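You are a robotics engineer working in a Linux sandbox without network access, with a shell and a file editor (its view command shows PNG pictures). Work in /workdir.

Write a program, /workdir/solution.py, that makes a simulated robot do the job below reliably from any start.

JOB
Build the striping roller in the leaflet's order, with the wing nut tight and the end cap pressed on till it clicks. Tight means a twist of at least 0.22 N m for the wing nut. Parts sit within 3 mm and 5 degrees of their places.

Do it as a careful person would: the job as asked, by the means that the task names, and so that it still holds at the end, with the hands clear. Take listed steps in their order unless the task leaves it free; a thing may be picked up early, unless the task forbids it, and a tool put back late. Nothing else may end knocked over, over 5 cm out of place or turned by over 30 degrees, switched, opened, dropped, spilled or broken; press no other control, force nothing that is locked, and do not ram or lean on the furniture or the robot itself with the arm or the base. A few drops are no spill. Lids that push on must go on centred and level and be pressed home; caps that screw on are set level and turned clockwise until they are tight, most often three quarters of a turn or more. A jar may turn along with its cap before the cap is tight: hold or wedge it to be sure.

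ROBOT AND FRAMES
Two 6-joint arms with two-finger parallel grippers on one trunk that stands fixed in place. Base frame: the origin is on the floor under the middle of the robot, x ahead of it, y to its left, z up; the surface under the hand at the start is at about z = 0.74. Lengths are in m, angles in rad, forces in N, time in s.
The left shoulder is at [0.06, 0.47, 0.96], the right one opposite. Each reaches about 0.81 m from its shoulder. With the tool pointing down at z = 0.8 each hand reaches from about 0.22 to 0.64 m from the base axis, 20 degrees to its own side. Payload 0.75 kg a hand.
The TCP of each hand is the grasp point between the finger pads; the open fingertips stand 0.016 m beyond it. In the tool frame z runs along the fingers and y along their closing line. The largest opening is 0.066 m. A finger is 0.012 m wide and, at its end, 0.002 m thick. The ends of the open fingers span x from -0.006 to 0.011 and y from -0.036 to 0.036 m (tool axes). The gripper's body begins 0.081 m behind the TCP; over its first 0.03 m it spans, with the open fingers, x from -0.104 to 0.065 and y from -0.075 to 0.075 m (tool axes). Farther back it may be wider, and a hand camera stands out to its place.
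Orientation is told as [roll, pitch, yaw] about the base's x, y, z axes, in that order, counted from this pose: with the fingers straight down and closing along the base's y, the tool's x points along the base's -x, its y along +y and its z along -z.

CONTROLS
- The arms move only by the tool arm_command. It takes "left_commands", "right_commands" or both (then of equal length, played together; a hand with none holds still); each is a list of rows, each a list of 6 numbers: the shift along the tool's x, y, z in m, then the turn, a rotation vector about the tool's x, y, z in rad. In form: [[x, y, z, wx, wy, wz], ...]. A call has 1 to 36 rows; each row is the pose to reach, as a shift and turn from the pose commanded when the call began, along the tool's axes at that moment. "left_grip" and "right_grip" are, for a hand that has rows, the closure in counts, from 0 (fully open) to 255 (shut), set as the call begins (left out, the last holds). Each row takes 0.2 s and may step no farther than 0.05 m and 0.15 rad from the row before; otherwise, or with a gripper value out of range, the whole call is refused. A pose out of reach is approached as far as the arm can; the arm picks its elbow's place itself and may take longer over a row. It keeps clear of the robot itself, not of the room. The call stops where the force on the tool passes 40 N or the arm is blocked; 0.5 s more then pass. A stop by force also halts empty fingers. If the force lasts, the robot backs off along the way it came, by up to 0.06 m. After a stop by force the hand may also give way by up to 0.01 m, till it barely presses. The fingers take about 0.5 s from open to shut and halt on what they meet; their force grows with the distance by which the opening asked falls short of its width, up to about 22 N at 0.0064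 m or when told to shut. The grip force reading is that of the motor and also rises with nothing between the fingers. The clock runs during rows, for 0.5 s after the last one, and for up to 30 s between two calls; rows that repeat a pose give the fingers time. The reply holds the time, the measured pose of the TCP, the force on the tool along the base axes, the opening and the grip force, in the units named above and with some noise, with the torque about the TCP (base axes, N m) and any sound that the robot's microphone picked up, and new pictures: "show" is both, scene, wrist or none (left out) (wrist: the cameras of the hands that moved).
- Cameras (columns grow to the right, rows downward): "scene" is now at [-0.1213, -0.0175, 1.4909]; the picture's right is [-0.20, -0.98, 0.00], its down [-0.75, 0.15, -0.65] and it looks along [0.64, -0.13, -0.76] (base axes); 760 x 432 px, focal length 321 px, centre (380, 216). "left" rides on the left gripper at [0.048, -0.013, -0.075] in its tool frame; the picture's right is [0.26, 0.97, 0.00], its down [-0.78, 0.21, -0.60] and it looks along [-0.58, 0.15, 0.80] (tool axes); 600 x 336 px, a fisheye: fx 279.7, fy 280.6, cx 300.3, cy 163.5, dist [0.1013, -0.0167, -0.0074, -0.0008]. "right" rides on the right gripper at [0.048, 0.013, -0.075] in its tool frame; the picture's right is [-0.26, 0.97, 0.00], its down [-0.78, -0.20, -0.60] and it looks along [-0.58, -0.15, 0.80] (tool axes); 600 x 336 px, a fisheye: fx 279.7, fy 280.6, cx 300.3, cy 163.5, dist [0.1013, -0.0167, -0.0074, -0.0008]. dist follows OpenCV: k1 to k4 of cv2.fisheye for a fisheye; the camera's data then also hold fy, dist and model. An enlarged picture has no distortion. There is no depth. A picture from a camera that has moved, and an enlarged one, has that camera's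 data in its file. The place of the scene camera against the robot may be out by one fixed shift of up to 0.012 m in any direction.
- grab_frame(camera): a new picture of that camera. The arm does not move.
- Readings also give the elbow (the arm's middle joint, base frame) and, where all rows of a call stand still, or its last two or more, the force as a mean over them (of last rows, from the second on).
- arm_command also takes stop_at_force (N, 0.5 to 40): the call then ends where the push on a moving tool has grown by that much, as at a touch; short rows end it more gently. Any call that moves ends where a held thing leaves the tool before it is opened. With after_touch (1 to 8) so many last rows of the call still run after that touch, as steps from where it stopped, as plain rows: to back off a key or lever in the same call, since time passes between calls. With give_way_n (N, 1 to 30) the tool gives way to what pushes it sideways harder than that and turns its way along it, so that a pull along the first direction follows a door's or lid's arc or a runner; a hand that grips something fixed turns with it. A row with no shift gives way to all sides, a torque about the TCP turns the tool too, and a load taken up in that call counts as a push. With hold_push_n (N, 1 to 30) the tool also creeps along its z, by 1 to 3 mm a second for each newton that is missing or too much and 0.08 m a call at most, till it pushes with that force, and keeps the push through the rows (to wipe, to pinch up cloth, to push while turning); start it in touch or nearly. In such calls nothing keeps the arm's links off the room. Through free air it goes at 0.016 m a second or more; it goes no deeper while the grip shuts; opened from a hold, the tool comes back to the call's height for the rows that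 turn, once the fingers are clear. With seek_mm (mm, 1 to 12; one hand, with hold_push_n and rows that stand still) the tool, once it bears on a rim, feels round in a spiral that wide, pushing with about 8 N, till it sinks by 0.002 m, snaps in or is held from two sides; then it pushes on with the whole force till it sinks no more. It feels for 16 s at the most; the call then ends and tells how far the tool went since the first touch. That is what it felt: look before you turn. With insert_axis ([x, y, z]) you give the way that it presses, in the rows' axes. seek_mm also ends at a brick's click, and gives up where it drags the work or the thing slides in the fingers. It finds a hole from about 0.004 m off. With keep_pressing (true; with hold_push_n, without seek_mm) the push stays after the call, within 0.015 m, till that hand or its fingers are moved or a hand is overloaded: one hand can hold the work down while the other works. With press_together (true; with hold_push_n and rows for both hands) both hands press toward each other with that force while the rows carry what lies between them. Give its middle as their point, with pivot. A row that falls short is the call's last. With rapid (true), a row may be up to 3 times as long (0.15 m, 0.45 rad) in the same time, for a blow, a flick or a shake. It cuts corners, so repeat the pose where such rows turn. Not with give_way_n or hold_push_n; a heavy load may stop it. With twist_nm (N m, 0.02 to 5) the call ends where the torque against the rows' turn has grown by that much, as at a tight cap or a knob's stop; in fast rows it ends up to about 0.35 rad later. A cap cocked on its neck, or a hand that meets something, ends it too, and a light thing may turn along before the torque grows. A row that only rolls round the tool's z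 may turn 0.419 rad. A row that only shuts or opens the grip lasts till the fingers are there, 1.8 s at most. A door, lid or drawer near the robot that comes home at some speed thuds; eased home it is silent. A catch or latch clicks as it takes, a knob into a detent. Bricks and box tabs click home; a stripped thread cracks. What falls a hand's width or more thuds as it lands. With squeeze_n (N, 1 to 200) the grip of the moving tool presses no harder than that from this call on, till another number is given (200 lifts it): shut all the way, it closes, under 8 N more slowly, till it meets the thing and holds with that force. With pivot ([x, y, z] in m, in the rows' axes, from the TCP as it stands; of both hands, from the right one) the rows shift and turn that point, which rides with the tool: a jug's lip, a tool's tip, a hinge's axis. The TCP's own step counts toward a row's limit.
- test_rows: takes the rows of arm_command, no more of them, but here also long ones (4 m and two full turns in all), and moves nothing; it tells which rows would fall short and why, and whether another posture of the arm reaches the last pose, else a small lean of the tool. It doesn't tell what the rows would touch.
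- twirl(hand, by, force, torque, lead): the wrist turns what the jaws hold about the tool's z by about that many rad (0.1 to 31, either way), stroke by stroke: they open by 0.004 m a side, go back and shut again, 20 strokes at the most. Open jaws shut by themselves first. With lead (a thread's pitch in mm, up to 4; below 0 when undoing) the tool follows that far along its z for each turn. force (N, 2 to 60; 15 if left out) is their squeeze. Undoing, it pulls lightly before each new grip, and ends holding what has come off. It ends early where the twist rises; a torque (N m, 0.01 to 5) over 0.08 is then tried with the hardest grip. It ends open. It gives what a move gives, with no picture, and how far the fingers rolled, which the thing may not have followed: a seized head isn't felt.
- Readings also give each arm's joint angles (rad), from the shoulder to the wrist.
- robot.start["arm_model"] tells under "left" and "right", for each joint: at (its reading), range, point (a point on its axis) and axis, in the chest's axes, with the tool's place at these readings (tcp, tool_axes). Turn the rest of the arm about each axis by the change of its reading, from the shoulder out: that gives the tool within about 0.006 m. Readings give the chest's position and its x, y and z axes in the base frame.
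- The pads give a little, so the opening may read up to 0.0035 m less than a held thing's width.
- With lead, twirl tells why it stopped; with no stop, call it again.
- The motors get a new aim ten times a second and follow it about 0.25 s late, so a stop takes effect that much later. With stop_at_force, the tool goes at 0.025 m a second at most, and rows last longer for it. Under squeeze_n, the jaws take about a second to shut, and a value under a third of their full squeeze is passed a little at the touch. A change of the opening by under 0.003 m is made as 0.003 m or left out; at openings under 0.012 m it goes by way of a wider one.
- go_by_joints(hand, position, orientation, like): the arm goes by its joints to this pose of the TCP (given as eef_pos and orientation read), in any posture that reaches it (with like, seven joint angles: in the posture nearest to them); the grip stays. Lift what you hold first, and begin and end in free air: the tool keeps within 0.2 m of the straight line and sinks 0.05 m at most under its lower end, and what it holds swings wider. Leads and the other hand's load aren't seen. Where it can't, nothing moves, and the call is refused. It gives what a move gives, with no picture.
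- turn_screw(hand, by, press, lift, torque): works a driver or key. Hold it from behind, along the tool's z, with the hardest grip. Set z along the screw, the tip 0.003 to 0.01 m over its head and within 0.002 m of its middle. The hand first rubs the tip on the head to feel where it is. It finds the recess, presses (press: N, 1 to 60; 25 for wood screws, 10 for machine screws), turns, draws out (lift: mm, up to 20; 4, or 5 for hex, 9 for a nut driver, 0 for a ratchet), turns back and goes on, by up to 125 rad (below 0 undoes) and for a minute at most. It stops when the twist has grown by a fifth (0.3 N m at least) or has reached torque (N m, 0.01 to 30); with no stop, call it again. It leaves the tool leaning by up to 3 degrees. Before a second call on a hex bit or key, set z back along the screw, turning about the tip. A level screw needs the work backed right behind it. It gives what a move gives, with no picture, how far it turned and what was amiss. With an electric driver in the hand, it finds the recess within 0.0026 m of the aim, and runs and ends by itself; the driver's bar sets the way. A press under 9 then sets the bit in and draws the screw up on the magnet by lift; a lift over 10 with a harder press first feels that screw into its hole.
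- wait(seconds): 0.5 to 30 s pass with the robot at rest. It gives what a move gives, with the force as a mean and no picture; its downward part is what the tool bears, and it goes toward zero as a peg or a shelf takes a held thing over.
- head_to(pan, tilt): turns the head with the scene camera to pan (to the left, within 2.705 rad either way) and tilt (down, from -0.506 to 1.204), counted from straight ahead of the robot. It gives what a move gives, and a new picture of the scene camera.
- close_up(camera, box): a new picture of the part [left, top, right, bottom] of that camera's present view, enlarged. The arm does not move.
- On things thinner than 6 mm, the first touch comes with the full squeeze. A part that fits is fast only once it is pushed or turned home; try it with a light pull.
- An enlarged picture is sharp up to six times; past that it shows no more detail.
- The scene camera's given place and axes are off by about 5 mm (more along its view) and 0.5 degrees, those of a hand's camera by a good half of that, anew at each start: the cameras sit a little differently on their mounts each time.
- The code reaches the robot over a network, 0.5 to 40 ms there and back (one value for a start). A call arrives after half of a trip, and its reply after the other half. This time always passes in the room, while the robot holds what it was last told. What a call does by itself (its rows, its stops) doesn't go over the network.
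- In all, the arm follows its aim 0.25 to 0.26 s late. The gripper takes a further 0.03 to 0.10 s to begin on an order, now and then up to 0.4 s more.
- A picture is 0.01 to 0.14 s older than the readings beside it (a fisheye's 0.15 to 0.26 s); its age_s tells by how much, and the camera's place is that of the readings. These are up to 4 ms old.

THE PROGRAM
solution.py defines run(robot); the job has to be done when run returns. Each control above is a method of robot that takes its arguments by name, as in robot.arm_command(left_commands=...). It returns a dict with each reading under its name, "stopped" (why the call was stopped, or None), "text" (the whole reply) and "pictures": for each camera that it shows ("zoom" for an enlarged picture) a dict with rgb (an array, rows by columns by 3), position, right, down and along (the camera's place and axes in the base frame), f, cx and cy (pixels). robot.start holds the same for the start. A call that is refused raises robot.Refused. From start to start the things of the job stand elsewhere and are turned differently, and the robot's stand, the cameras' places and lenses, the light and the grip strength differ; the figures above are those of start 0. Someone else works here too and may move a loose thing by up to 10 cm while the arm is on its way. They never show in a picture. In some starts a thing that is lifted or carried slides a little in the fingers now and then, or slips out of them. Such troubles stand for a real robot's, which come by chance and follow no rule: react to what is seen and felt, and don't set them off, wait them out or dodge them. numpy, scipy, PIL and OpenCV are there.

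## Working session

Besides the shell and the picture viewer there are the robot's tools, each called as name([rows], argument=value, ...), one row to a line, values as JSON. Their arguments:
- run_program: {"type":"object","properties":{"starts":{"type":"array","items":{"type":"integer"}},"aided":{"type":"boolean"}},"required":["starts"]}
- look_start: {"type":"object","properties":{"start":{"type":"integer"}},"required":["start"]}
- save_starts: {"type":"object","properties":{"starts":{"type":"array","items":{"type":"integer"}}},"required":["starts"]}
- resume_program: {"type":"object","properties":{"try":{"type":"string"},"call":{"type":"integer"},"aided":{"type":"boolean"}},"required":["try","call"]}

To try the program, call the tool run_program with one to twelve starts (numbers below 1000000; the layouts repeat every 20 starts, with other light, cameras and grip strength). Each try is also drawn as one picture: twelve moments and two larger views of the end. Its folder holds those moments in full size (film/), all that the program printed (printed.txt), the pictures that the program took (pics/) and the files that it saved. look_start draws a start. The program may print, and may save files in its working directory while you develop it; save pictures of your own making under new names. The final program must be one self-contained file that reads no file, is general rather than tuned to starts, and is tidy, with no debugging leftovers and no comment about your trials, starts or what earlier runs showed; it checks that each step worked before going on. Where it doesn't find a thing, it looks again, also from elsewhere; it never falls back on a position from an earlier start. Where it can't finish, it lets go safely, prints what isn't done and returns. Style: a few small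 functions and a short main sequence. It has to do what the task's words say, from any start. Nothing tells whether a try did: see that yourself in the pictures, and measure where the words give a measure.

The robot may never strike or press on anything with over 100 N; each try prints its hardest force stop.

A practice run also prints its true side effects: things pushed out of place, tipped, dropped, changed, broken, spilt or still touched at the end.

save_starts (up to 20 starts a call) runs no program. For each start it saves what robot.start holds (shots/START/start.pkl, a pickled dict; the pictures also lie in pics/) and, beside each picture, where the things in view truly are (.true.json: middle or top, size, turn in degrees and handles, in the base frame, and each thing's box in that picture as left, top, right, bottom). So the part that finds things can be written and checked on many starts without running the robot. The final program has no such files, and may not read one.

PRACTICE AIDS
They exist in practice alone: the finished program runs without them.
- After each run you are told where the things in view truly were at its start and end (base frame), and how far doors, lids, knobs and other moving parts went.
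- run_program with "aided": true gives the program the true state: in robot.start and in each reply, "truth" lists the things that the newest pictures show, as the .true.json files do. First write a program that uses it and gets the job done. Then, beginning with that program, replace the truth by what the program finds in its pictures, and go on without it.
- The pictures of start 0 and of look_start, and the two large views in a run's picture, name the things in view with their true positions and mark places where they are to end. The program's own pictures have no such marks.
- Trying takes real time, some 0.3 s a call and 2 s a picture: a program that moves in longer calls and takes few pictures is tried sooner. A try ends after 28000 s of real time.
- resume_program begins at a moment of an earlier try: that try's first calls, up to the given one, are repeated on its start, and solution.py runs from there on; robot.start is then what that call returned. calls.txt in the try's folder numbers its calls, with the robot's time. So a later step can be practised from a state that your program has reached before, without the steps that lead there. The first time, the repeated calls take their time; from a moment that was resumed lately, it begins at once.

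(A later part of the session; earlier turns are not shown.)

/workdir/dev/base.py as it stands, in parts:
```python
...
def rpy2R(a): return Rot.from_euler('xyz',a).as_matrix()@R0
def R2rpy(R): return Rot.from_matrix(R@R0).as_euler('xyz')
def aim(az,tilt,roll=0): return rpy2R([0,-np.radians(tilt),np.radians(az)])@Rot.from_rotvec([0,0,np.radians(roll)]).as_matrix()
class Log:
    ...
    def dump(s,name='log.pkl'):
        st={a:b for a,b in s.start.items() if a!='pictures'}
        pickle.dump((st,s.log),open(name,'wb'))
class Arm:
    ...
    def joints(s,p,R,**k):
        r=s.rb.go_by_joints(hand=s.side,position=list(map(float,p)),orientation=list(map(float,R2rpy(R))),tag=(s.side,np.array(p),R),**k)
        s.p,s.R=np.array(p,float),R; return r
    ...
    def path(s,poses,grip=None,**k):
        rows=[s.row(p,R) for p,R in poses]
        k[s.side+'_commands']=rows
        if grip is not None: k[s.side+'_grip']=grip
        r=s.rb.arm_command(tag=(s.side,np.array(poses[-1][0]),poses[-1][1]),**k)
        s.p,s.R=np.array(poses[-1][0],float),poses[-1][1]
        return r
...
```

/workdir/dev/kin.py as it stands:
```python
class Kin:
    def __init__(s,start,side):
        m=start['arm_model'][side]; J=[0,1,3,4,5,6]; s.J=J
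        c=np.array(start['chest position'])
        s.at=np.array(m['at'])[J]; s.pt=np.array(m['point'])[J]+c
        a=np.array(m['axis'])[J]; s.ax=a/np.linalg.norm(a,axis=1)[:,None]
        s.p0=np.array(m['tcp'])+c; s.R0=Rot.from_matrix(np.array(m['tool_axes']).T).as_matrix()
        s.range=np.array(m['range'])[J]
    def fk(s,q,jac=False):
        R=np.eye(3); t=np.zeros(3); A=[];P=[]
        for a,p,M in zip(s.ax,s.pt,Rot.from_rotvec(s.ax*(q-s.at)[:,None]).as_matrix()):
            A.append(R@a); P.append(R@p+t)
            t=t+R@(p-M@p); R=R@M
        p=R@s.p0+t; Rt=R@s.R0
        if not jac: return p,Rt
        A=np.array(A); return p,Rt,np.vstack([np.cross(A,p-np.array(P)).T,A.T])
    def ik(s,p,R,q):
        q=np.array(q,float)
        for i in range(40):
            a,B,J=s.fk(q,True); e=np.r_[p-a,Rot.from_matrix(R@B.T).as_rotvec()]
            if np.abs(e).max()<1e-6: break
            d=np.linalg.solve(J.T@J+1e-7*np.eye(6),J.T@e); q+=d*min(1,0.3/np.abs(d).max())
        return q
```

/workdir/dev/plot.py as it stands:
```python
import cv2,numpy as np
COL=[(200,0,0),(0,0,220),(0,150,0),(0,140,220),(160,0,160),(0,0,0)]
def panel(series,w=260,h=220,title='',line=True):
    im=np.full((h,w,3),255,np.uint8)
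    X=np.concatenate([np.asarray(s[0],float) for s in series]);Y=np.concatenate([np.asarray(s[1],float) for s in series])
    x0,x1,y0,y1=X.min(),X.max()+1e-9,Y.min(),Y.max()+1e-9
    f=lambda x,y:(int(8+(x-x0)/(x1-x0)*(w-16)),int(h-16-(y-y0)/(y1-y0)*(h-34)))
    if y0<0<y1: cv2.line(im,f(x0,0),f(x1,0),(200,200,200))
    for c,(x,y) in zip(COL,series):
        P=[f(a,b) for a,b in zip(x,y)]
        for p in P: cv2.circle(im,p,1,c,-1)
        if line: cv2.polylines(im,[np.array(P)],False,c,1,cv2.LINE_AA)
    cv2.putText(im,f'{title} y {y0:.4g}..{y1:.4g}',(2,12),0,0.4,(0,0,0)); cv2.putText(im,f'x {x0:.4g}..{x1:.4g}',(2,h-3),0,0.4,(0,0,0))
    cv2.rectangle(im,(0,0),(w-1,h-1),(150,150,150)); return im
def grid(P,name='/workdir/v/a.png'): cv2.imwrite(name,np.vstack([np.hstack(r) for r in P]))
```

View /workdir/v/a.png

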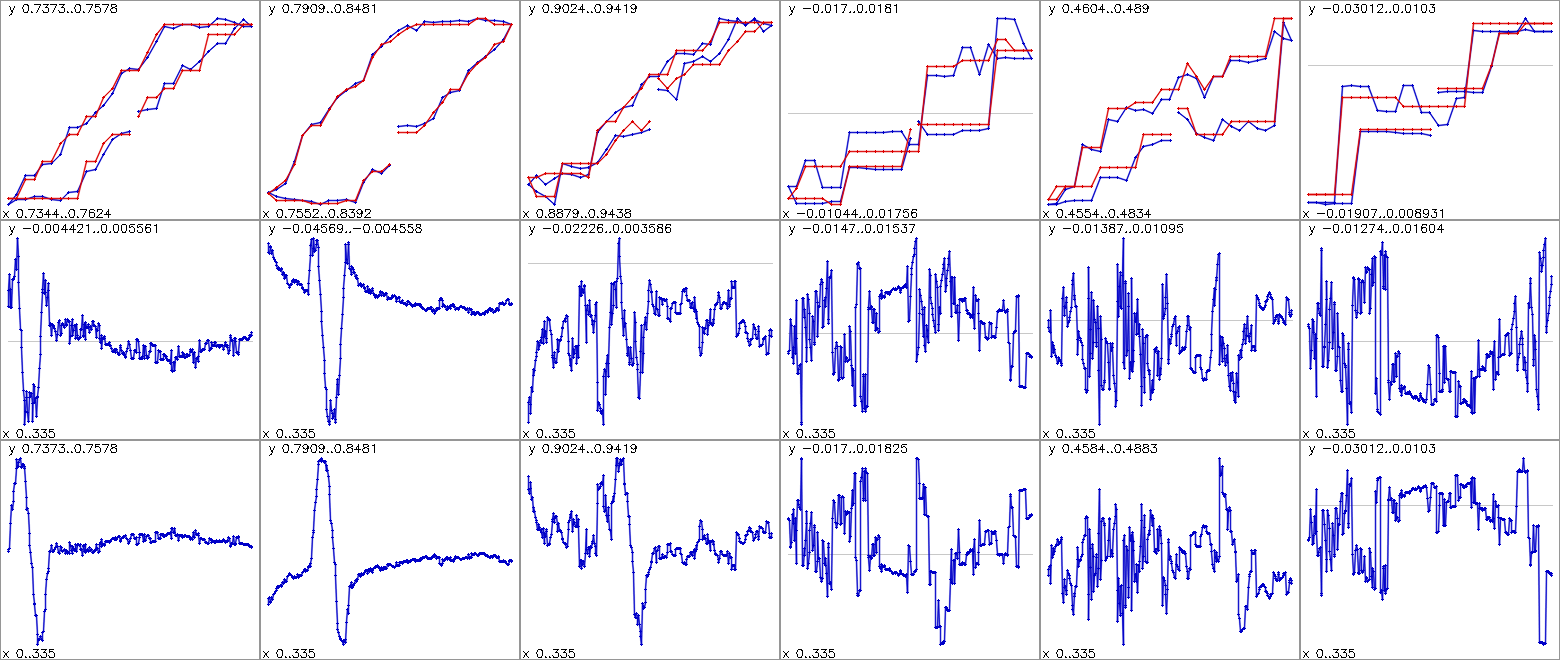

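```bash
cd /workdir; cat > /tmp/a.py <<'E'
import sys; sys.path.insert(0,'/workdir/dev')
from base import *
from plot import *
exec(open('/workdir/dev/kin.py').read())
st,log=pickle.load(open('/workdir/runs/005_start0/log.pkl','rb'))
K=Kin(st,'left')
D=[]
k=0
for n,a,r,tag in log[5:]:
    if tag:
        qr=np.array(r['left_joint angles'])[K.J]
        p,R=np.array(r['left_eef_pos']),rpy2R(r['left_orientation'])
        q=K.ik(p,R,qr); qc=K.ik(tag[1],tag[2],qr)
        if k<24 or 282<k<325 and k%2: print(k,np.round(qc*1000).astype(int),np.round(qr*1000).astype(int),r['left_orientation'],r['left_eef_pos'],r['clock'],r['left_wrist_torque'])
        k+=1
print(log[30][2]['text'])
E
python3 /tmp/a.py
```

```text
0 [749 797 916   4 469  -5] [747 803 937   5 469  -5] [-0.002, -0.932, -0.749] [0.5826, -0.0153, 0.9557] 8.4 [-0.04, 0.0, 0.0]
1 [750 797 916   4 469  -5] [749 803 935   5 469  -5] [-0.002, -0.932, -0.749] [0.5828, -0.0156, 0.9555] 9.3 [-0.07, 0.0, 0.03]
2 [751 797 916   4 469  -5] [749 805 935   3 471  -5] [-0.002, -0.932, -0.749] [0.5828, -0.0157, 0.9556] 10.2 [-0.06, 0.03, 0.02]
3 [752 797 916   4 469  -5] [750 805 935   0 471   0] [-0.002, -0.932, -0.749] [0.5816, -0.0167, 0.956] 11.2 [-0.12, -0.02, -0.01]
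4 [753 797 916   4 469  -5] [750 805 934   0 471   0] [-0.002, -0.934, -0.749] [0.5817, -0.0168, 0.9561] 12.1 [-0.11, -0.06, -0.02]
5 [754 797 916   4 469  -5] [752 805 934   5 473  -7] [0.0, -0.93, -0.754] [0.5806, -0.0178, 0.9557] 13.0 [-0.06, -0.19, -0.02]
6 [755 797 916   4 469  -5] [752 805 932   7 475  -7] [-0.002, -0.932, -0.754] [0.5806, -0.018, 0.9562] 13.9 [-0.14, -0.12, -0.02]
7 [756 797 916   4 469  -5] [752 805 930   7 475  -7] [-0.002, -0.932, -0.754] [0.5805, -0.0186, 0.9562] 14.8 [-0.01, 0.05, 0.02]
8 [757 797 916   4 469  -5] [756 806 930   3 475  -3] [-0.004, -0.932, -0.754] [0.5798, -0.0193, 0.9559] 15.8 [-0.16, -0.06, 0.03]
9 [758 797 916   4 469  -5] [756 806 929   3 475  -3] [-0.002, -0.932, -0.754] [0.5798, -0.0194, 0.956] 16.7 [-0.14, -0.09, -0.01]
10 [759 797 916   4 469  -5] [756 808 929   2 475   0] [-0.004, -0.932, -0.754] [0.5796, -0.0198, 0.9561] 17.6 [-0.07, 0.03, -0.01]
11 [760 797 916   4 469  -5] [756 808 929   0 475   2] [-0.003, -0.932, -0.752] [0.5794, -0.0201, 0.9561] 18.5 [-0.12, -0.02, 0.01]
12 [761 797 916   4 469  -5] [757 808 927   9 475  -9] [-0.001, -0.932, -0.759] [0.5786, -0.0211, 0.9559] 19.4 [-0.08, -0.19, -0.03]
13 [762 797 916   4 469  -5] [757 808 927   9 475  -9] [-0.003, -0.932, -0.759] [0.5787, -0.0212, 0.956] 20.4 [-0.16, -0.14, -0.01]
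14 [761 797 916   4 469  -5] [757 808 927   9 476  -9] [-0.003, -0.932, -0.759] [0.5787, -0.0212, 0.9559] 21.3 [0.01, -0.08, 0.02]
15 [760 797 916   4 469  -5] [757 808 927   9 476 -10] [-0.003, -0.932, -0.759] [0.5785, -0.0213, 0.9558] 22.2 [-0.05, -0.17, 0.01]
16 [759 797 916   4 469  -5] [757 808 927  12 476 -12] [-0.003, -0.932, -0.759] [0.5784, -0.0215, 0.9558] 23.1 [0.07, -0.05, -0.01]
17 [758 797 916   4 469  -5] [757 808 925  12 476 -14] [-0.003, -0.932, -0.759] [0.5784, -0.0216, 0.9558] 24.0 [-0.08, -0.2, 0.06]
18 [757 797 916   4 469  -5] [757 810 925  17 476 -19] [-0.005, -0.932, -0.761] [0.5782, -0.0217, 0.956] 25.0 [-0.12, -0.18, -0.01]
19 [756 797 916   4 469  -5] [757 810 925  17 476 -19] [-0.005, -0.932, -0.761] [0.5783, -0.0217, 0.956] 25.9 [-0.06, -0.2, 0.04]
20 [755 797 916   4 469  -5] [757 810 925  -2 468  -2] [0.004, -0.941, -0.761] [0.5803, -0.0214, 0.9572] 26.8 [0.04, 0.15, 0.01]
21 [754 797 916   4 469  -5] [757 810 925  -2 468  -2] [0.004, -0.941, -0.761] [0.5802, -0.0213, 0.9569] 27.7 [0.01, 0.04, 0.0]
22 [753 797 916   4 469  -5] [757 810 925  -2 468  -2] [0.003, -0.939, -0.761] [0.5803, -0.0213, 0.9567] 28.6 [0.02, 0.03, -0.04]
23 [752 797 916   4 469  -5] [757 810 925  -2 468  -3] [0.005, -0.939, -0.763] [0.5801, -0.0212, 0.9566] 29.6 [-0.1, -0.12, -0.01]
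283 [748 797 916   4 469  -1] [749 817 920   3 471  -5] [0.0, -0.932, -0.751] [0.5842, -0.0175, 0.9528] 269.6 [0.01, -0.03, -0.05]
285 [748 797 916   4 469   1] [749 817 920   3 471  -5] [0.0, -0.932, -0.751] [0.5843, -0.0175, 0.9529] 271.4 [0.03, -0.08, -0.04]
287 [748 797 916   4 469   3] [749 819 925   0 466   7] [-0.011, -0.932, -0.735] [0.5842, -0.017, 0.9509] 273.4 [-0.11, -0.05, 0.04]
289 [748 797 916   4 469   5] [749 819 925   0 468   7] [-0.011, -0.932, -0.735] [0.5842, -0.017, 0.951] 275.2 [-0.1, -0.04, 0.01]
291 [748 797 916   4 469   7] [749 819 925   0 468   9] [-0.011, -0.932, -0.735] [0.5843, -0.0171, 0.9511] 277.1 [-0.09, -0.01, -0.01]
293 [748 797 916   4 469   9] [749 819 925   0 468   9] [-0.011, -0.932, -0.735] [0.5843, -0.0171, 0.9512] 278.9 [-0.1, -0.02, -0.03]
295 [748 797 916   4 469   7] [749 819 925   0 468   9] [-0.011, -0.932, -0.735] [0.5843, -0.0171, 0.9513] 280.8 [-0.09, -0.05, 0.02]
297 [748 797 916   4 469   5] [749 819 925  -2 468   9] [-0.011, -0.932, -0.735] [0.5843, -0.0171, 0.9512] 282.6 [0.01, 0.06, 0.0]
299 [748 797 916   4 469   3] [749 817 925  -2 468   9] [-0.011, -0.932, -0.735] [0.5842, -0.017, 0.9511] 284.4 [-0.04, 0.05, 0.0]
301 [748 797 916   4 469   1] [749 817 925  -2 468   9] [-0.011, -0.932, -0.735] [0.5842, -0.017, 0.951] 286.3 [-0.01, 0.08, 0.01]
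303 [748 797 916   4 469  -1] [749 817 927   7 468  -9] [0.0, -0.932, -0.752] [0.5836, -0.0175, 0.9509] 288.1 [0.2, 0.03, -0.03]
305 [748 797 916   4 469  -3] [749 817 927   7 468  -9] [-0.002, -0.932, -0.752] [0.5836, -0.0174, 0.951] 290.0 [-0.02, -0.08, -0.03]
307 [748 797 916   4 469  -5] [749 817 927   7 468  -9] [-0.002, -0.932, -0.751] [0.5837, -0.0174, 0.951] 291.8 [0.01, -0.06, -0.01]
309 [748 797 916   4 469  -7] [749 817 925   7 468  -9] [-0.001, -0.93, -0.75] [0.5836, -0.0174, 0.951] 293.7 [-0.08, -0.19, 0.01]
311 [748 797 916   4 469  -9] [749 817 925   0 469  -7] [0.007, -0.93, -0.759] [0.584, -0.0169, 0.951] 295.5 [-0.06, 0.01, -0.03]
313 [748 797 916   4 469 -11] [749 817 927   0 469  -7] [0.007, -0.93, -0.759] [0.5839, -0.0169, 0.9509] 297.4 [-0.03, -0.01, 0.0]
315 [748 797 916   4 469 -13] [749 817 927   2 468  -7] [0.009, -0.93, -0.759] [0.5839, -0.0168, 0.9509] 299.2 [-0.16, -0.09, -0.02]
317 [748 797 916   4 469 -15] [749 817 925   0 469  -7] [0.009, -0.93, -0.759] [0.584, -0.0169, 0.9511] 301.0 [0.14, 0.12, -0.02]
319 [748 797 916   4 469 -17] [749 817 927  10 469 -28] [0.019, -0.93, -0.779] [0.5832, -0.0173, 0.9513] 302.9 [-0.01, -0.06, 0.04]
321 [748 797 916   4 469 -19] [749 817 925  10 469 -28] [0.019, -0.93, -0.779] [0.5832, -0.0173, 0.9513] 304.7 [-0.02, -0.07, -0.02]
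323 [748 797 916   4 469 -17] [749 817 925  10 469 -28] [0.019, -0.93, -0.779] [0.5833, -0.0173, 0.9514] 306.6 [-0.07, -0.1, -0.02]
clock: 28.6
left_eef_pos: [0.5803, -0.0213, 0.9567]
left_orientation: [0.003, -0.939, -0.761]
left_contact_force: [0.2, -0.2, 1.2]
left_wrist_torque: [0.02, 0.03, -0.04]
left_gripper_width: 0.0659
left_gripper_force: 0.1
left_joint angles: [0.757, 0.81, 0.0, 0.925, -0.002, 0.468, -0.002]
left_elbow: [0.248, 0.293, 1.124]
right_eef_pos: [0.2994, -0.2999, 1.0442]
right_orientation: [-0.012, 0.017, 0.0]
right_contact_force: [1.6, 0.8, 0.1]
right_wrist_torque: [-0.03, 0.01, 0.01]
right_gripper_width: 0.0659
right_gripper_force: 0.1
right_joint angles: [0.618, -0.201, 0.0, 1.845, 0.002, 1.518, 0.616]
right_elbow: [0.0589, -0.471, 1.2661]
left joints allow a turn about the tool's z of: [2.967, -2.967]
chest position: [-0.0, -0.0, 0.9602]
chest axes: [[1.0, 0.0, 0.0], [0.0, 1.0, 0.0], [0.0, 0.0, 1.0]]
head pan, tilt: [-0.002, 0.752]
```

```bash
cd /workdir; cat > /tmp/a.py <<'E'
import sys; sys.path.insert(0,'/workdir/dev')
from base import *
exec(open('/workdir/dev/kin.py').read())
st,log=pickle.load(open('/workdir/runs/005_start0/log.pkl','rb'))
K=Kin(st,'left')
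D=[(np.array(r['left_joint angles'])[K.J],tag[1],tag[2]) for n,a,r,tag in log[5:] if tag]
def orth(M):
    U,S,V=np.linalg.svd(M); return U@V
def zy(M):
    z=M[:,2]/np.linalg.norm(M[:,2]); y=M[:,1]-z*(z@M[:,1]); y/=np.linalg.norm(y); return np.c_[np.cross(y,z),y,z]
H={'none':lambda R:R,'mat':lambda R:orth(np.round(R,2)),'matq':lambda R:Rot.from_matrix(np.round(R,2)).as_matrix(),'zy':lambda R:zy(np.round(R,2)),
'quat':lambda R:Rot.from_quat(np.round(Rot.from_matrix(R).as_quat(),2)).as_matrix(),
'rpy':lambda R:rpy2R(np.round(R2rpy(R),2)),'rpydeg':lambda R:rpy2R(np.radians(np.round(np.degrees(R2rpy(R))))),
'rv':lambda R:Rot.from_rotvec(np.round(Rot.from_matrix(R).as_rotvec(),2)).as_matrix()}
for h,f in H.items():
    E=np.array([K.ik(p,f(R),q)-q for q,p,R in D]); print(h,E.std(0),np.diff(E,axis=0).std(0))
E
python3 /tmp/a.py
```

```text
none [0.0015 0.0073 0.0041 0.0053 0.0042 0.0065] [0.0005 0.0012 0.0015 0.0028 0.003  0.0032]
mat [0.0014 0.0073 0.0051 0.0063 0.0055 0.0077] [0.0006 0.0015 0.0032 0.0042 0.0049 0.0047]
matq [0.0014 0.0073 0.0051 0.0063 0.0055 0.0077] [0.0006 0.0015 0.0032 0.0042 0.0049 0.0047]
zy [0.0015 0.0073 0.0056 0.0078 0.0062 0.0088] [0.0008 0.0016 0.0035 0.006  0.0053 0.0062]
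quat [0.0027 0.0074 0.0066 0.0189 0.0084 0.0214] [0.0013 0.0022 0.0058 0.0099 0.0079 0.01  ]
rpy [0.0017 0.0073 0.0048 0.0081 0.0057 0.0094] [0.0011 0.0017 0.004  0.0081 0.0059 0.0087]
rpydeg [0.0016 0.0074 0.0069 0.0094 0.0083 0.0111] [0.0012 0.0021 0.0056 0.009  0.0082 0.01  ]
rv [0.0017 0.0074 0.0057 0.0088 0.0066 0.0097] [0.001  0.0019 0.0044 0.0071 0.0068 0.0072]
```

```bash
cd /workdir/dev; cat > e3.py <<'E'
def run(robot):
    rb=Log(robot); L=Arm(rb,'left'); Rr=Arm(rb,'right')
    Rr.joints([0.30,-0.30,1.05],aim(0,0)); L.joints([0.45,0.30,1.0],aim(-20,10))
    p0,Ra=L.p.copy(),L.R.copy()
    for j in range(3):
        for s in list(range(1,41)):
            L.path([(p0,Ra@Rot.from_rotvec(np.eye(3)[j]*s*0.002).as_matrix())])
        L.path([(p0,Ra)])
    for j in range(3):
        for s in list(range(1,41)):
            L.path([(p0+np.eye(3)[j]*s*0.0004,Ra)])
        L.path([(p0,Ra)])
    rb.dump()
E
cat base.py kin.py e3.py > ../solution.py
```

```text
(no output)
```

run_program(starts=[1])

```text
start 1: the program ran to its end; ended at 182 s after 248 calls; force stops 0; side effects: none; picture: runs/006_start1/film.png
truly, at the start (base frame, m): end disc middle [0.541, 0.181, 0.756], turned -135.0 degrees; narrow foam ring middle [0.658, 0.191, 0.757], turned -135.0 degrees; short spacer middle [0.59, 0.23, 0.756], turned -135.0 degrees; narrow foam ring middle [0.714, 0.248, 0.757], turned -135.0 degrees; long spacer middle [0.336, -0.025, 0.76], turned -135.0 degrees; wide foam ring middle [0.318, -0.148, 0.765], turned -135.0 degrees; long spacer middle [0.29, -0.071, 0.76], turned -135.0 degrees; narrow foam ring middle [0.375, -0.092, 0.757], turned -135.0 degrees; short spacer middle [0.636, 0.276, 0.756], turned -135.0 degrees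; narrow foam ring middle [0.689, 0.329, 0.757], turned -135.0 degrees; end disc middle [0.385, 0.025, 0.756], turned -135.0 degrees; wing nut middle [0.488, 0.127, 0.76], turned -135.0 degrees; end cap middle [0.431, 0.071, 0.76], turned -135.0 degrees; roller frame middle [0.541, -0.102, 0.84], turned -135.0 degrees; roller parts board middle [0.544, 0.021, 0.789], turned -135.0 degrees
truly, at the end (base frame, m): end disc middle [0.541, 0.181, 0.756], turned -135.0 degrees; narrow foam ring middle [0.658, 0.191, 0.757], turned -135.0 degrees; short spacer middle [0.59, 0.23, 0.756], turned -135.0 degrees; narrow foam ring middle [0.714, 0.248, 0.757], turned -135.0 degrees; long spacer middle [0.336, -0.025, 0.76], turned -135.0 degrees; wide foam ring middle [0.318, -0.148, 0.765], turned -135.0 degrees; long spacer middle [0.29, -0.071, 0.76], turned -135.0 degrees; narrow foam ring middle [0.375, -0.092, 0.757], turned -135.0 degrees; short spacer middle [0.636, 0.276, 0.756], turned -135.0 degrees; narrow foam ring middle [0.689, 0.329, 0.757], turned -135.0 degrees; end disc middle [0.385, 0.025, 0.756], turned -135.0 degrees; wing nut middle [0.488, 0.127, 0.76], turned -135.0 degrees; end cap middle [0.431, 0.071, 0.76], turned -135.0 degrees; roller frame middle [0.541, -0.102, 0.84], turned -135.0 degrees; roller parts board middle [0.544, 0.021, 0.789], turned -135.0 degrees
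```

```bash
cd /workdir; cat > /tmp/a.py <<'E'
import sys; sys.path.insert(0,'/workdir/dev')
from base import *
from plot import *
exec(open('/workdir/dev/kin.py').read())
st,log=pickle.load(open('/workdir/runs/006_start1/log.pkl','rb'))
K=Kin(st,'left')
D=[]
for n,a,r,tag in log[2:]:
    if tag:
        qr=np.array(r['left_joint angles'])[K.J]
        p,R=np.array(r['left_eef_pos']),rpy2R(r['left_orientation'])
        q=K.ik(p,R,qr); qc=K.ik(tag[1],tag[2],qr)
        D.append((qr,q,qc))
D=np.array(D); print(D.shape)
S=lambda j:slice(41*j,41*j+40)
grid([[panel([(range(40),D[S(i),1,j]),(range(40),D[S(i),2,j])],h=150) for j in range(6)] for i in range(6)])
E
python3 /tmp/a.py
```

```text
(246, 3, 6)
```

View /workdir/v/a.png

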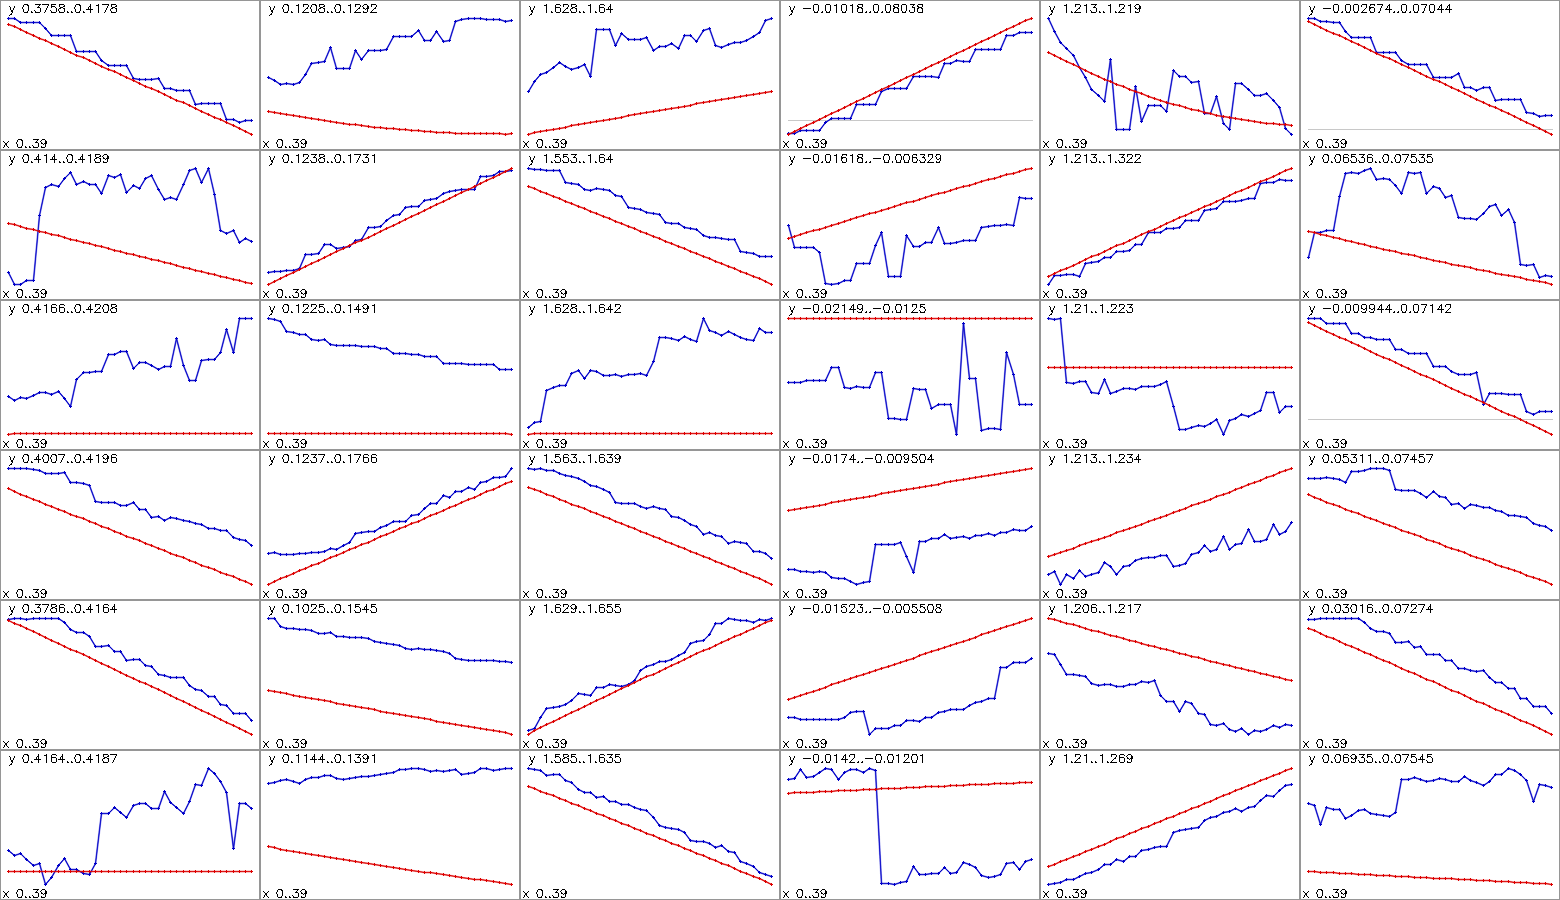

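```bash
cd /workdir; cat > /tmp/a.py <<'E'
import sys; sys.path.insert(0,'/workdir/dev')
from base import *
exec(open('/workdir/dev/kin.py').read())
st,log=pickle.load(open('/workdir/runs/006_start1/log.pkl','rb'))
K=Kin(st,'left')
D=[(np.array(r['left_joint angles'])[K.J],tag[1],tag[2],rpy2R(r['left_orientation']),r['left_eef_pos']) for n,a,r,tag in log[2:] if tag]
for i in list(range(0,40))+list(range(82,122)):
    q,p,R,Rm,pm=D[i]
    d=Rot.from_matrix(Rm@D[i-1][3].T).as_rotvec()*1000
    if np.abs(d).max()>2.5: print(i,np.round(d),np.round(Rm.T@d),np.round((np.array(pm)-D[i-1][4])*1000,1),R2rpy(R), Rot.from_matrix(R).as_quat())
E
python3 /tmp/a.py
```

```text
0 [-3.  4. -4.] [5. 3. 3.] [-4.4  1.3  0.9] [-0.002  -0.1745 -0.3491] [ 0.1731  0.981  -0.0161  0.0857]
6 [-5.  2. -3.] [5. 0. 2.] [ 0.1 -0.3 -0.1] [-0.014  -0.1745 -0.3491] [ 0.1736  0.9809 -0.022   0.0846]
7 [-3.  1. -0.] [ 3. -0.  0.] [ 0.4  0.3 -0.2] [-0.016  -0.1745 -0.3491] [ 0.1737  0.9809 -0.023   0.0844]
11 [-8.  3. -1.] [ 9. -0. -0.] [-0.3  0.6 -0.8] [-0.024  -0.1745 -0.3491] [ 0.174   0.9808 -0.0269  0.0837]
15 [-9.  2.  1.] [ 9. -1. -2.] [-0.1 -0.4  0. ] [-0.032  -0.1745 -0.3491] [ 0.1743  0.9807 -0.0308  0.0831]
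20 [-7.  5. -1.] [ 8.  2. -0.] [0.1 0.3 0. ] [-0.042  -0.1745 -0.3491] [ 0.1748  0.9805 -0.0357  0.0822]
25 [-9.  2. -3.] [ 9. -1.  2.] [-0.2 -0.5  0. ] [-0.052  -0.1745 -0.3491] [ 0.1752  0.9803 -0.0406  0.0813]
30 [-7.  5. -1.] [ 8.  2. -0.] [0.2 0.3 0. ] [-0.062  -0.1745 -0.3491] [ 0.1756  0.9801 -0.0455  0.0804]
35 [-8.  3. -0.] [ 9. -0. -1.] [0.2 0.4 0.1] [-0.072  -0.1745 -0.3491] [ 0.176   0.9799 -0.0504  0.0795]
82 [ 1. -3. -2.] [-2. -2.  2.] [-0.2  0.   0.1] [ 0.0004 -0.1745 -0.3511] [ 0.174   0.9809 -0.015   0.0858]
85 [-2. -6. -4.] [ 1. -6.  4.] [ 0.4 -0.2  0. ] [ 0.0014 -0.1745 -0.3572] [ 0.1769  0.9804 -0.0148  0.0859]
89 [-0. -1. -7.] [ 1. -1.  7.] [-0.2 -0.1  0.1] [ 0.0028 -0.1745 -0.3653] [ 0.1808  0.9796 -0.0144  0.0859]
91 [ 2.  0. -3.] [-2.  1.  3.] [0.1 0.4 0.1] [ 0.0035 -0.1745 -0.3694] [ 0.1828  0.9793 -0.0143  0.086 ]
96 [ 0. -0. -7.] [ 1. -0.  7.] [-0.1 -0.2  0. ] [ 0.0053 -0.1745 -0.3795] [ 0.1877  0.9784 -0.0138  0.086 ]
98 [ 4. -1. -4.] [-3. -0.  5.] [0.1 0.4 0. ] [ 0.006  -0.1744 -0.3836] [ 0.1896  0.978  -0.0137  0.0861]
102 [-2. -1. -8.] [ 2. -2.  8.] [ 0.  -0.2  0. ] [ 0.0074 -0.1744 -0.3917] [ 0.1936  0.9772 -0.0133  0.0861]
105 [ 2. -1. -4.] [-1. -0.  4.] [0.1 0.3 0.1] [ 0.0085 -0.1743 -0.3978] [ 0.1965  0.9766 -0.0131  0.0862]
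110 [ -5.   2. -20.] [ 8. -0. 19.] [-0.9 -0.9 -0.2] [ 0.0102 -0.1742 -0.408 ] [ 0.2014  0.9756 -0.0126  0.0862]
111 [ 3. -1.  7.] [-4.  0. -7.] [0.5 0.9 0.4] [ 0.0106 -0.1742 -0.41  ] [ 0.2023  0.9754 -0.0126  0.0862]
113 [ 4. -2. -1.] [-4. -0.  2.] [0.2 0.4 0.1] [ 0.0113 -0.1742 -0.4141] [ 0.2043  0.975  -0.0124  0.0863]
117 [ -3.   3. -12.] [ 6.  2. 11.] [-0.9 -1.2  0. ] [ 0.0127 -0.1741 -0.4222] [ 0.2082  0.9742 -0.012   0.0863]
119 [ 1. -3.  0.] [-2. -2. -0.] [ 0.  -0.1  0.1] [ 0.0134 -0.174  -0.4262] [ 0.2101  0.9738 -0.0119  0.0863]
```

```bash
cd /workdir; cat > /tmp/a.py <<'E'
import sys; sys.path.insert(0,'/workdir/dev')
from base import *
exec(open('/workdir/dev/kin.py').read())
def load(f,i0,sl):
    st,log=pickle.load(open(f,'rb')); K=Kin(st,'left'); D=[]
    for n,a,r,tag in log[i0:]:
        if tag:
            q=K.ik(np.array(r['left_eef_pos']),rpy2R(r['left_orientation']),np.array(r['left_joint angles'])[K.J])
            qc=K.ik(tag[1],tag[2],q); J=K.fk(qc,True)[2]
            D.append((qc-q,np.linalg.inv(J)[:,3:],tag[2]))
    D=D[sl]
    return [np.array(x) for x in zip(*D)]
S=[load('/workdir/runs/006_start1/log.pkl',2,slice(0,122)),load('/workdir/runs/005_start0/log.pkl',5,slice(0,336))]
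def orth(M):
    U,S,V=np.linalg.svd(M); return U@V
for name in ('mat','quat','rv'):
  for k,(E,Ji,R) in enumerate(S):
    res=[]
    for yaw in np.arange(0,180,0.25):
        Z=Rot.from_euler('z',yaw,degrees=True).as_matrix(); W=Z@R
        if name=='mat': Q=orth(np.round(W,2))
        elif name=='quat': Q=Rot.from_quat(np.round(Rot.from_matrix(W).as_quat()*200)/200).as_matrix()
        else: Q=Rot.from_rotvec(np.round(Rot.from_matrix(W).as_rotvec(),2)).as_matrix()
        d=Rot.from_matrix(Z.T@Q@R.transpose(0,2,1)).as_rotvec()
        e=E+np.einsum('nij,nj->ni',Ji,d)
        res.append((np.abs(np.diff(e[:,3:],axis=0)).mean(),yaw))
    print(name,k,np.abs(np.diff(E[:,3:],axis=0)).mean(),np.array(sorted(res)[:4]).ravel())
E
python3 /tmp/a.py
```

```text
mat 0 0.001865006599319826 [  0.0018 108.5      0.0018  18.5      0.0018 118.25     0.0018  28.25  ]
mat 1 0.0020590926859105547 [  0.0026  37.5      0.0026 127.5      0.0026  48.       0.0026 138.    ]
quat 0 0.001865006599319826 [ 0.0017 17.25    0.0018 16.75    0.0018 17.75    0.0018 23.25  ]
quat 1 0.0020590926859105547 [ 0.0031 50.25    0.0031 42.      0.0031 50.75    0.0031 43.75  ]
rv 0 0.001865006599319826 [ 0.002  26.5     0.002  26.75    0.002  18.      0.0021 35.25  ]
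rv 1 0.0020590926859105547 [ 0.0031 38.75    0.0031 47.25    0.0031 39.      0.0032 48.75  ]
```

```bash
cd /workdir/dev; cat > e4.py <<'E'
def run(robot):
    rb=Log(robot); L=Arm(rb,'left'); Rr=Arm(rb,'right')
    Rr.joints([0.30,-0.30,1.05],aim(0,0)); L.joints([0.45,0.30,1.0],aim(-20,10))
    K=Kin(robot.start,'left')
    q0=K.ik(L.p,L.R,np.array(rb.last['left_joint angles'])[K.J])
    dq=np.array([0.015,0.05,-0.04,0.03,-0.03,0.03])
    for j in (3,4,5):
        for s in range(30):
            q=q0.copy(); q[j]+=0.0012*s
            L.path([K.fk(q+dq),K.fk(q+dq),K.fk(q),K.fk(q)])
    for s in range(15):
        L.path([K.fk(q+dq),K.fk(q+dq),K.fk(q),K.fk(q)])
    rb.dump()
E
cat base.py kin.py e4.py > ../solution.py
```

```text
(no output)
```

run_program(starts=[1])

```text
start 1: the program ran to its end; ended at 143 s after 107 calls; force stops 0; side effects: none; picture: runs/007_start1/film.png
truly, at the start (base frame, m): end disc middle [0.541, 0.181, 0.756], turned -135.0 degrees; narrow foam ring middle [0.658, 0.191, 0.757], turned -135.0 degrees; short spacer middle [0.59, 0.23, 0.756], turned -135.0 degrees; narrow foam ring middle [0.714, 0.248, 0.757], turned -135.0 degrees; long spacer middle [0.336, -0.025, 0.76], turned -135.0 degrees; wide foam ring middle [0.318, -0.148, 0.765], turned -135.0 degrees; long spacer middle [0.29, -0.071, 0.76], turned -135.0 degrees; narrow foam ring middle [0.375, -0.092, 0.757], turned -135.0 degrees; short spacer middle [0.636, 0.276, 0.756], turned -135.0 degrees; narrow foam ring middle [0.689, 0.329, 0.757], turned -135.0 degrees; end disc middle [0.385, 0.025, 0.756], turned -135.0 degrees; wing nut middle [0.488, 0.127, 0.76], turned -135.0 degrees; end cap middle [0.431, 0.071, 0.76], turned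 -135.0 degrees; roller frame middle [0.541, -0.102, 0.84], turned -135.0 degrees; roller parts board middle [0.544, 0.021, 0.789], turned -135.0 degrees
truly, at the end (base frame, m): end disc middle [0.541, 0.181, 0.756], turned -135.0 degrees; narrow foam ring middle [0.658, 0.191, 0.757], turned -135.0 degrees; short spacer middle [0.59, 0.23, 0.756], turned -135.0 degrees; narrow foam ring middle [0.714, 0.248, 0.757], turned -135.0 degrees; long spacer middle [0.336, -0.025, 0.76], turned -135.0 degrees; wide foam ring middle [0.318, -0.148, 0.765], turned -135.0 degrees; long spacer middle [0.29, -0.071, 0.76], turned -135.0 degrees; narrow foam ring middle [0.375, -0.092, 0.757], turned -135.0 degrees; short spacer middle [0.636, 0.276, 0.756], turned -135.0 degrees; narrow foam ring middle [0.689, 0.329, 0.757], turned -135.0 degrees; end disc middle [0.385, 0.025, 0.756], turned -135.0 degrees; wing nut middle [0.488, 0.127, 0.76], turned -135.0 degrees; end cap middle [0.431, 0.071, 0.76], turned -135.0 degrees; roller frame middle [0.541, -0.102, 0.84], turned -135.0 degrees; roller parts board middle [0.544, 0.021, 0.789], turned -135.0 degrees
```

```bash
cd /workdir; cat > /tmp/a.py <<'E'
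import sys; sys.path.insert(0,'/workdir/dev')
from base import *
from plot import *
exec(open('/workdir/dev/kin.py').read())
st,log=pickle.load(open('/workdir/runs/007_start1/log.pkl','rb'))
K=Kin(st,'left')
D=[]
for n,a,r,tag in log[2:]:
    if tag:
        qr=np.array(r['left_joint angles'])[K.J]
        p,R=np.array(r['left_eef_pos']),rpy2R(r['left_orientation'])
        q=K.ik(p,R,qr); qc=K.ik(tag[1],tag[2],qr)
        D.append((qr,q,qc))
D=np.array(D); print(D.shape)
S=lambda j:slice(30*j,30*j+30)
grid([[panel([(range(len(D[S(i)])),D[S(i),1,j]),(range(len(D[S(i)])),D[S(i),2,j])],h=150) for j in range(6)] for i in range(4)])
E
python3 /tmp/a.py
```

```text
(105, 3, 6)
```

View /workdir/v/a.png

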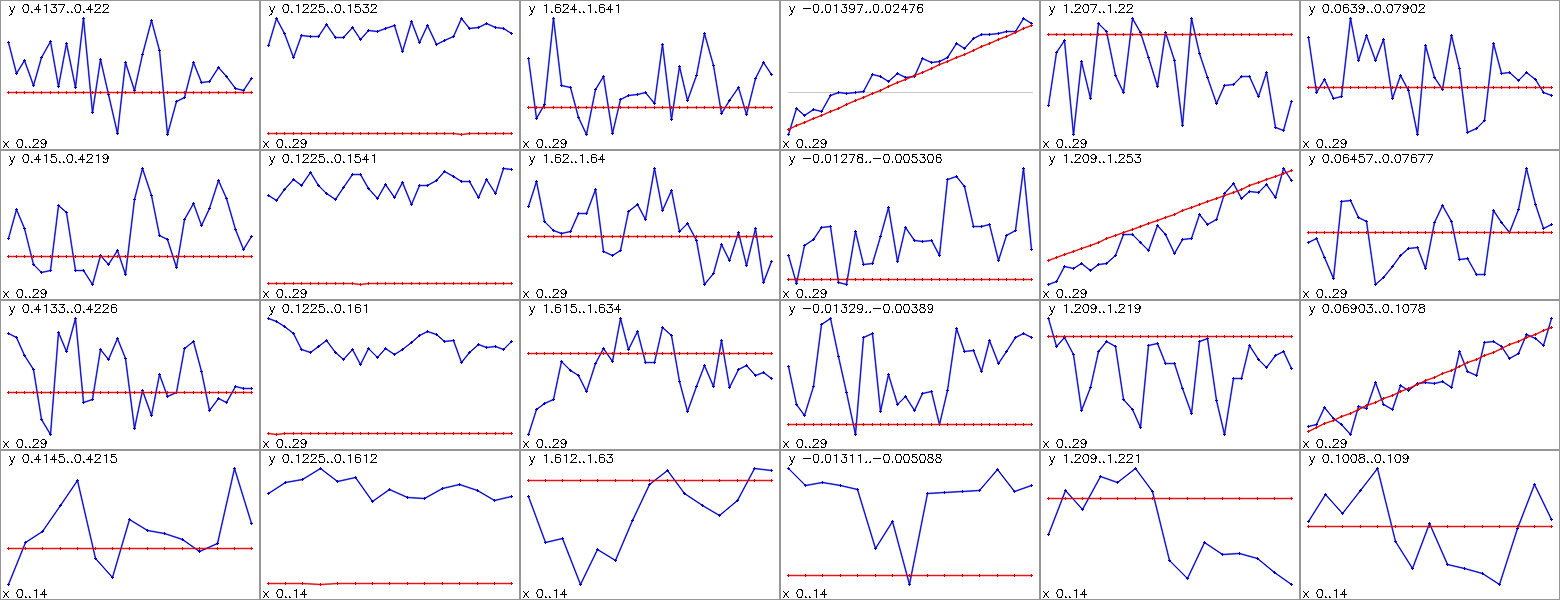

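```bash
cd /workdir/dev; cat > e4.py <<'E'
def run(robot):
    rb=Log(robot); L=Arm(rb,'left'); Rr=Arm(rb,'right')
    Rr.joints([0.30,-0.30,1.05],aim(0,0)); L.joints([0.45,0.30,1.0],aim(-20,10))
    K=Kin(robot.start,'left')
    q0=K.ik(L.p,L.R,np.array(rb.last['left_joint angles'])[K.J])
    dq=np.array([0.015,0.05,-0.04,0.03,-0.03,0.03])
    T=[0.5,1,1,0.85,0.7,0.55,0.4,0.25,0.15,0.08,0.03,0,0]
    for j in (3,4,5):
        for s in range(20):
            q=q0.copy(); q[j]+=0.0012*s
            L.path([K.fk(q+dq*t) for t in T])
    for s in range(15):
        L.path([K.fk(q+dq*t) for t in T])
    rb.dump()
E
cat base.py kin.py e4.py > ../solution.py
```

```text
(no output)
```

run_program(starts=[1])

```text
start 1: the program ran to its end; ended at 238 s after 77 calls; force stops 0; side effects: none; picture: runs/008_start1/film.png
truly, at the start (base frame, m): end disc middle [0.541, 0.181, 0.756], turned -135.0 degrees; narrow foam ring middle [0.658, 0.191, 0.757], turned -135.0 degrees; short spacer middle [0.59, 0.23, 0.756], turned -135.0 degrees; narrow foam ring middle [0.714, 0.248, 0.757], turned -135.0 degrees; long spacer middle [0.336, -0.025, 0.76], turned -135.0 degrees; wide foam ring middle [0.318, -0.148, 0.765], turned -135.0 degrees; long spacer middle [0.29, -0.071, 0.76], turned -135.0 degrees; narrow foam ring middle [0.375, -0.092, 0.757], turned -135.0 degrees; short spacer middle [0.636, 0.276, 0.756], turned -135.0 degrees; narrow foam ring middle [0.689, 0.329, 0.757], turned -135.0 degrees; end disc middle [0.385, 0.025, 0.756], turned -135.0 degrees; wing nut middle [0.488, 0.127, 0.76], turned -135.0 degrees; end cap middle [0.431, 0.071, 0.76], turned -135.0 degrees; roller frame middle [0.541, -0.102, 0.84], turned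 -135.0 degrees; roller parts board middle [0.544, 0.021, 0.789], turned -135.0 degrees
truly, at the end (base frame, m): end disc middle [0.541, 0.181, 0.756], turned -135.0 degrees; narrow foam ring middle [0.658, 0.191, 0.757], turned -135.0 degrees; short spacer middle [0.59, 0.23, 0.756], turned -135.0 degrees; narrow foam ring middle [0.714, 0.248, 0.757], turned -135.0 degrees; long spacer middle [0.336, -0.025, 0.76], turned -135.0 degrees; wide foam ring middle [0.318, -0.148, 0.765], turned -135.0 degrees; long spacer middle [0.29, -0.071, 0.76], turned -135.0 degrees; narrow foam ring middle [0.375, -0.092, 0.757], turned -135.0 degrees; short spacer middle [0.636, 0.276, 0.756], turned -135.0 degrees; narrow foam ring middle [0.689, 0.329, 0.757], turned -135.0 degrees; end disc middle [0.385, 0.025, 0.756], turned -135.0 degrees; wing nut middle [0.488, 0.127, 0.76], turned -135.0 degrees; end cap middle [0.431, 0.071, 0.76], turned -135.0 degrees; roller frame middle [0.541, -0.102, 0.84], turned -135.0 degrees; roller parts board middle [0.544, 0.021, 0.789], turned -135.0 degrees
```

```bash
cd /workdir; sed -i 's/007_start1/008_start1/; s/30\*j,30\*j+30/20*j,20*j+20/' /tmp/a.py; python3 /tmp/a.py
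```

```text
(75, 3, 6)
```

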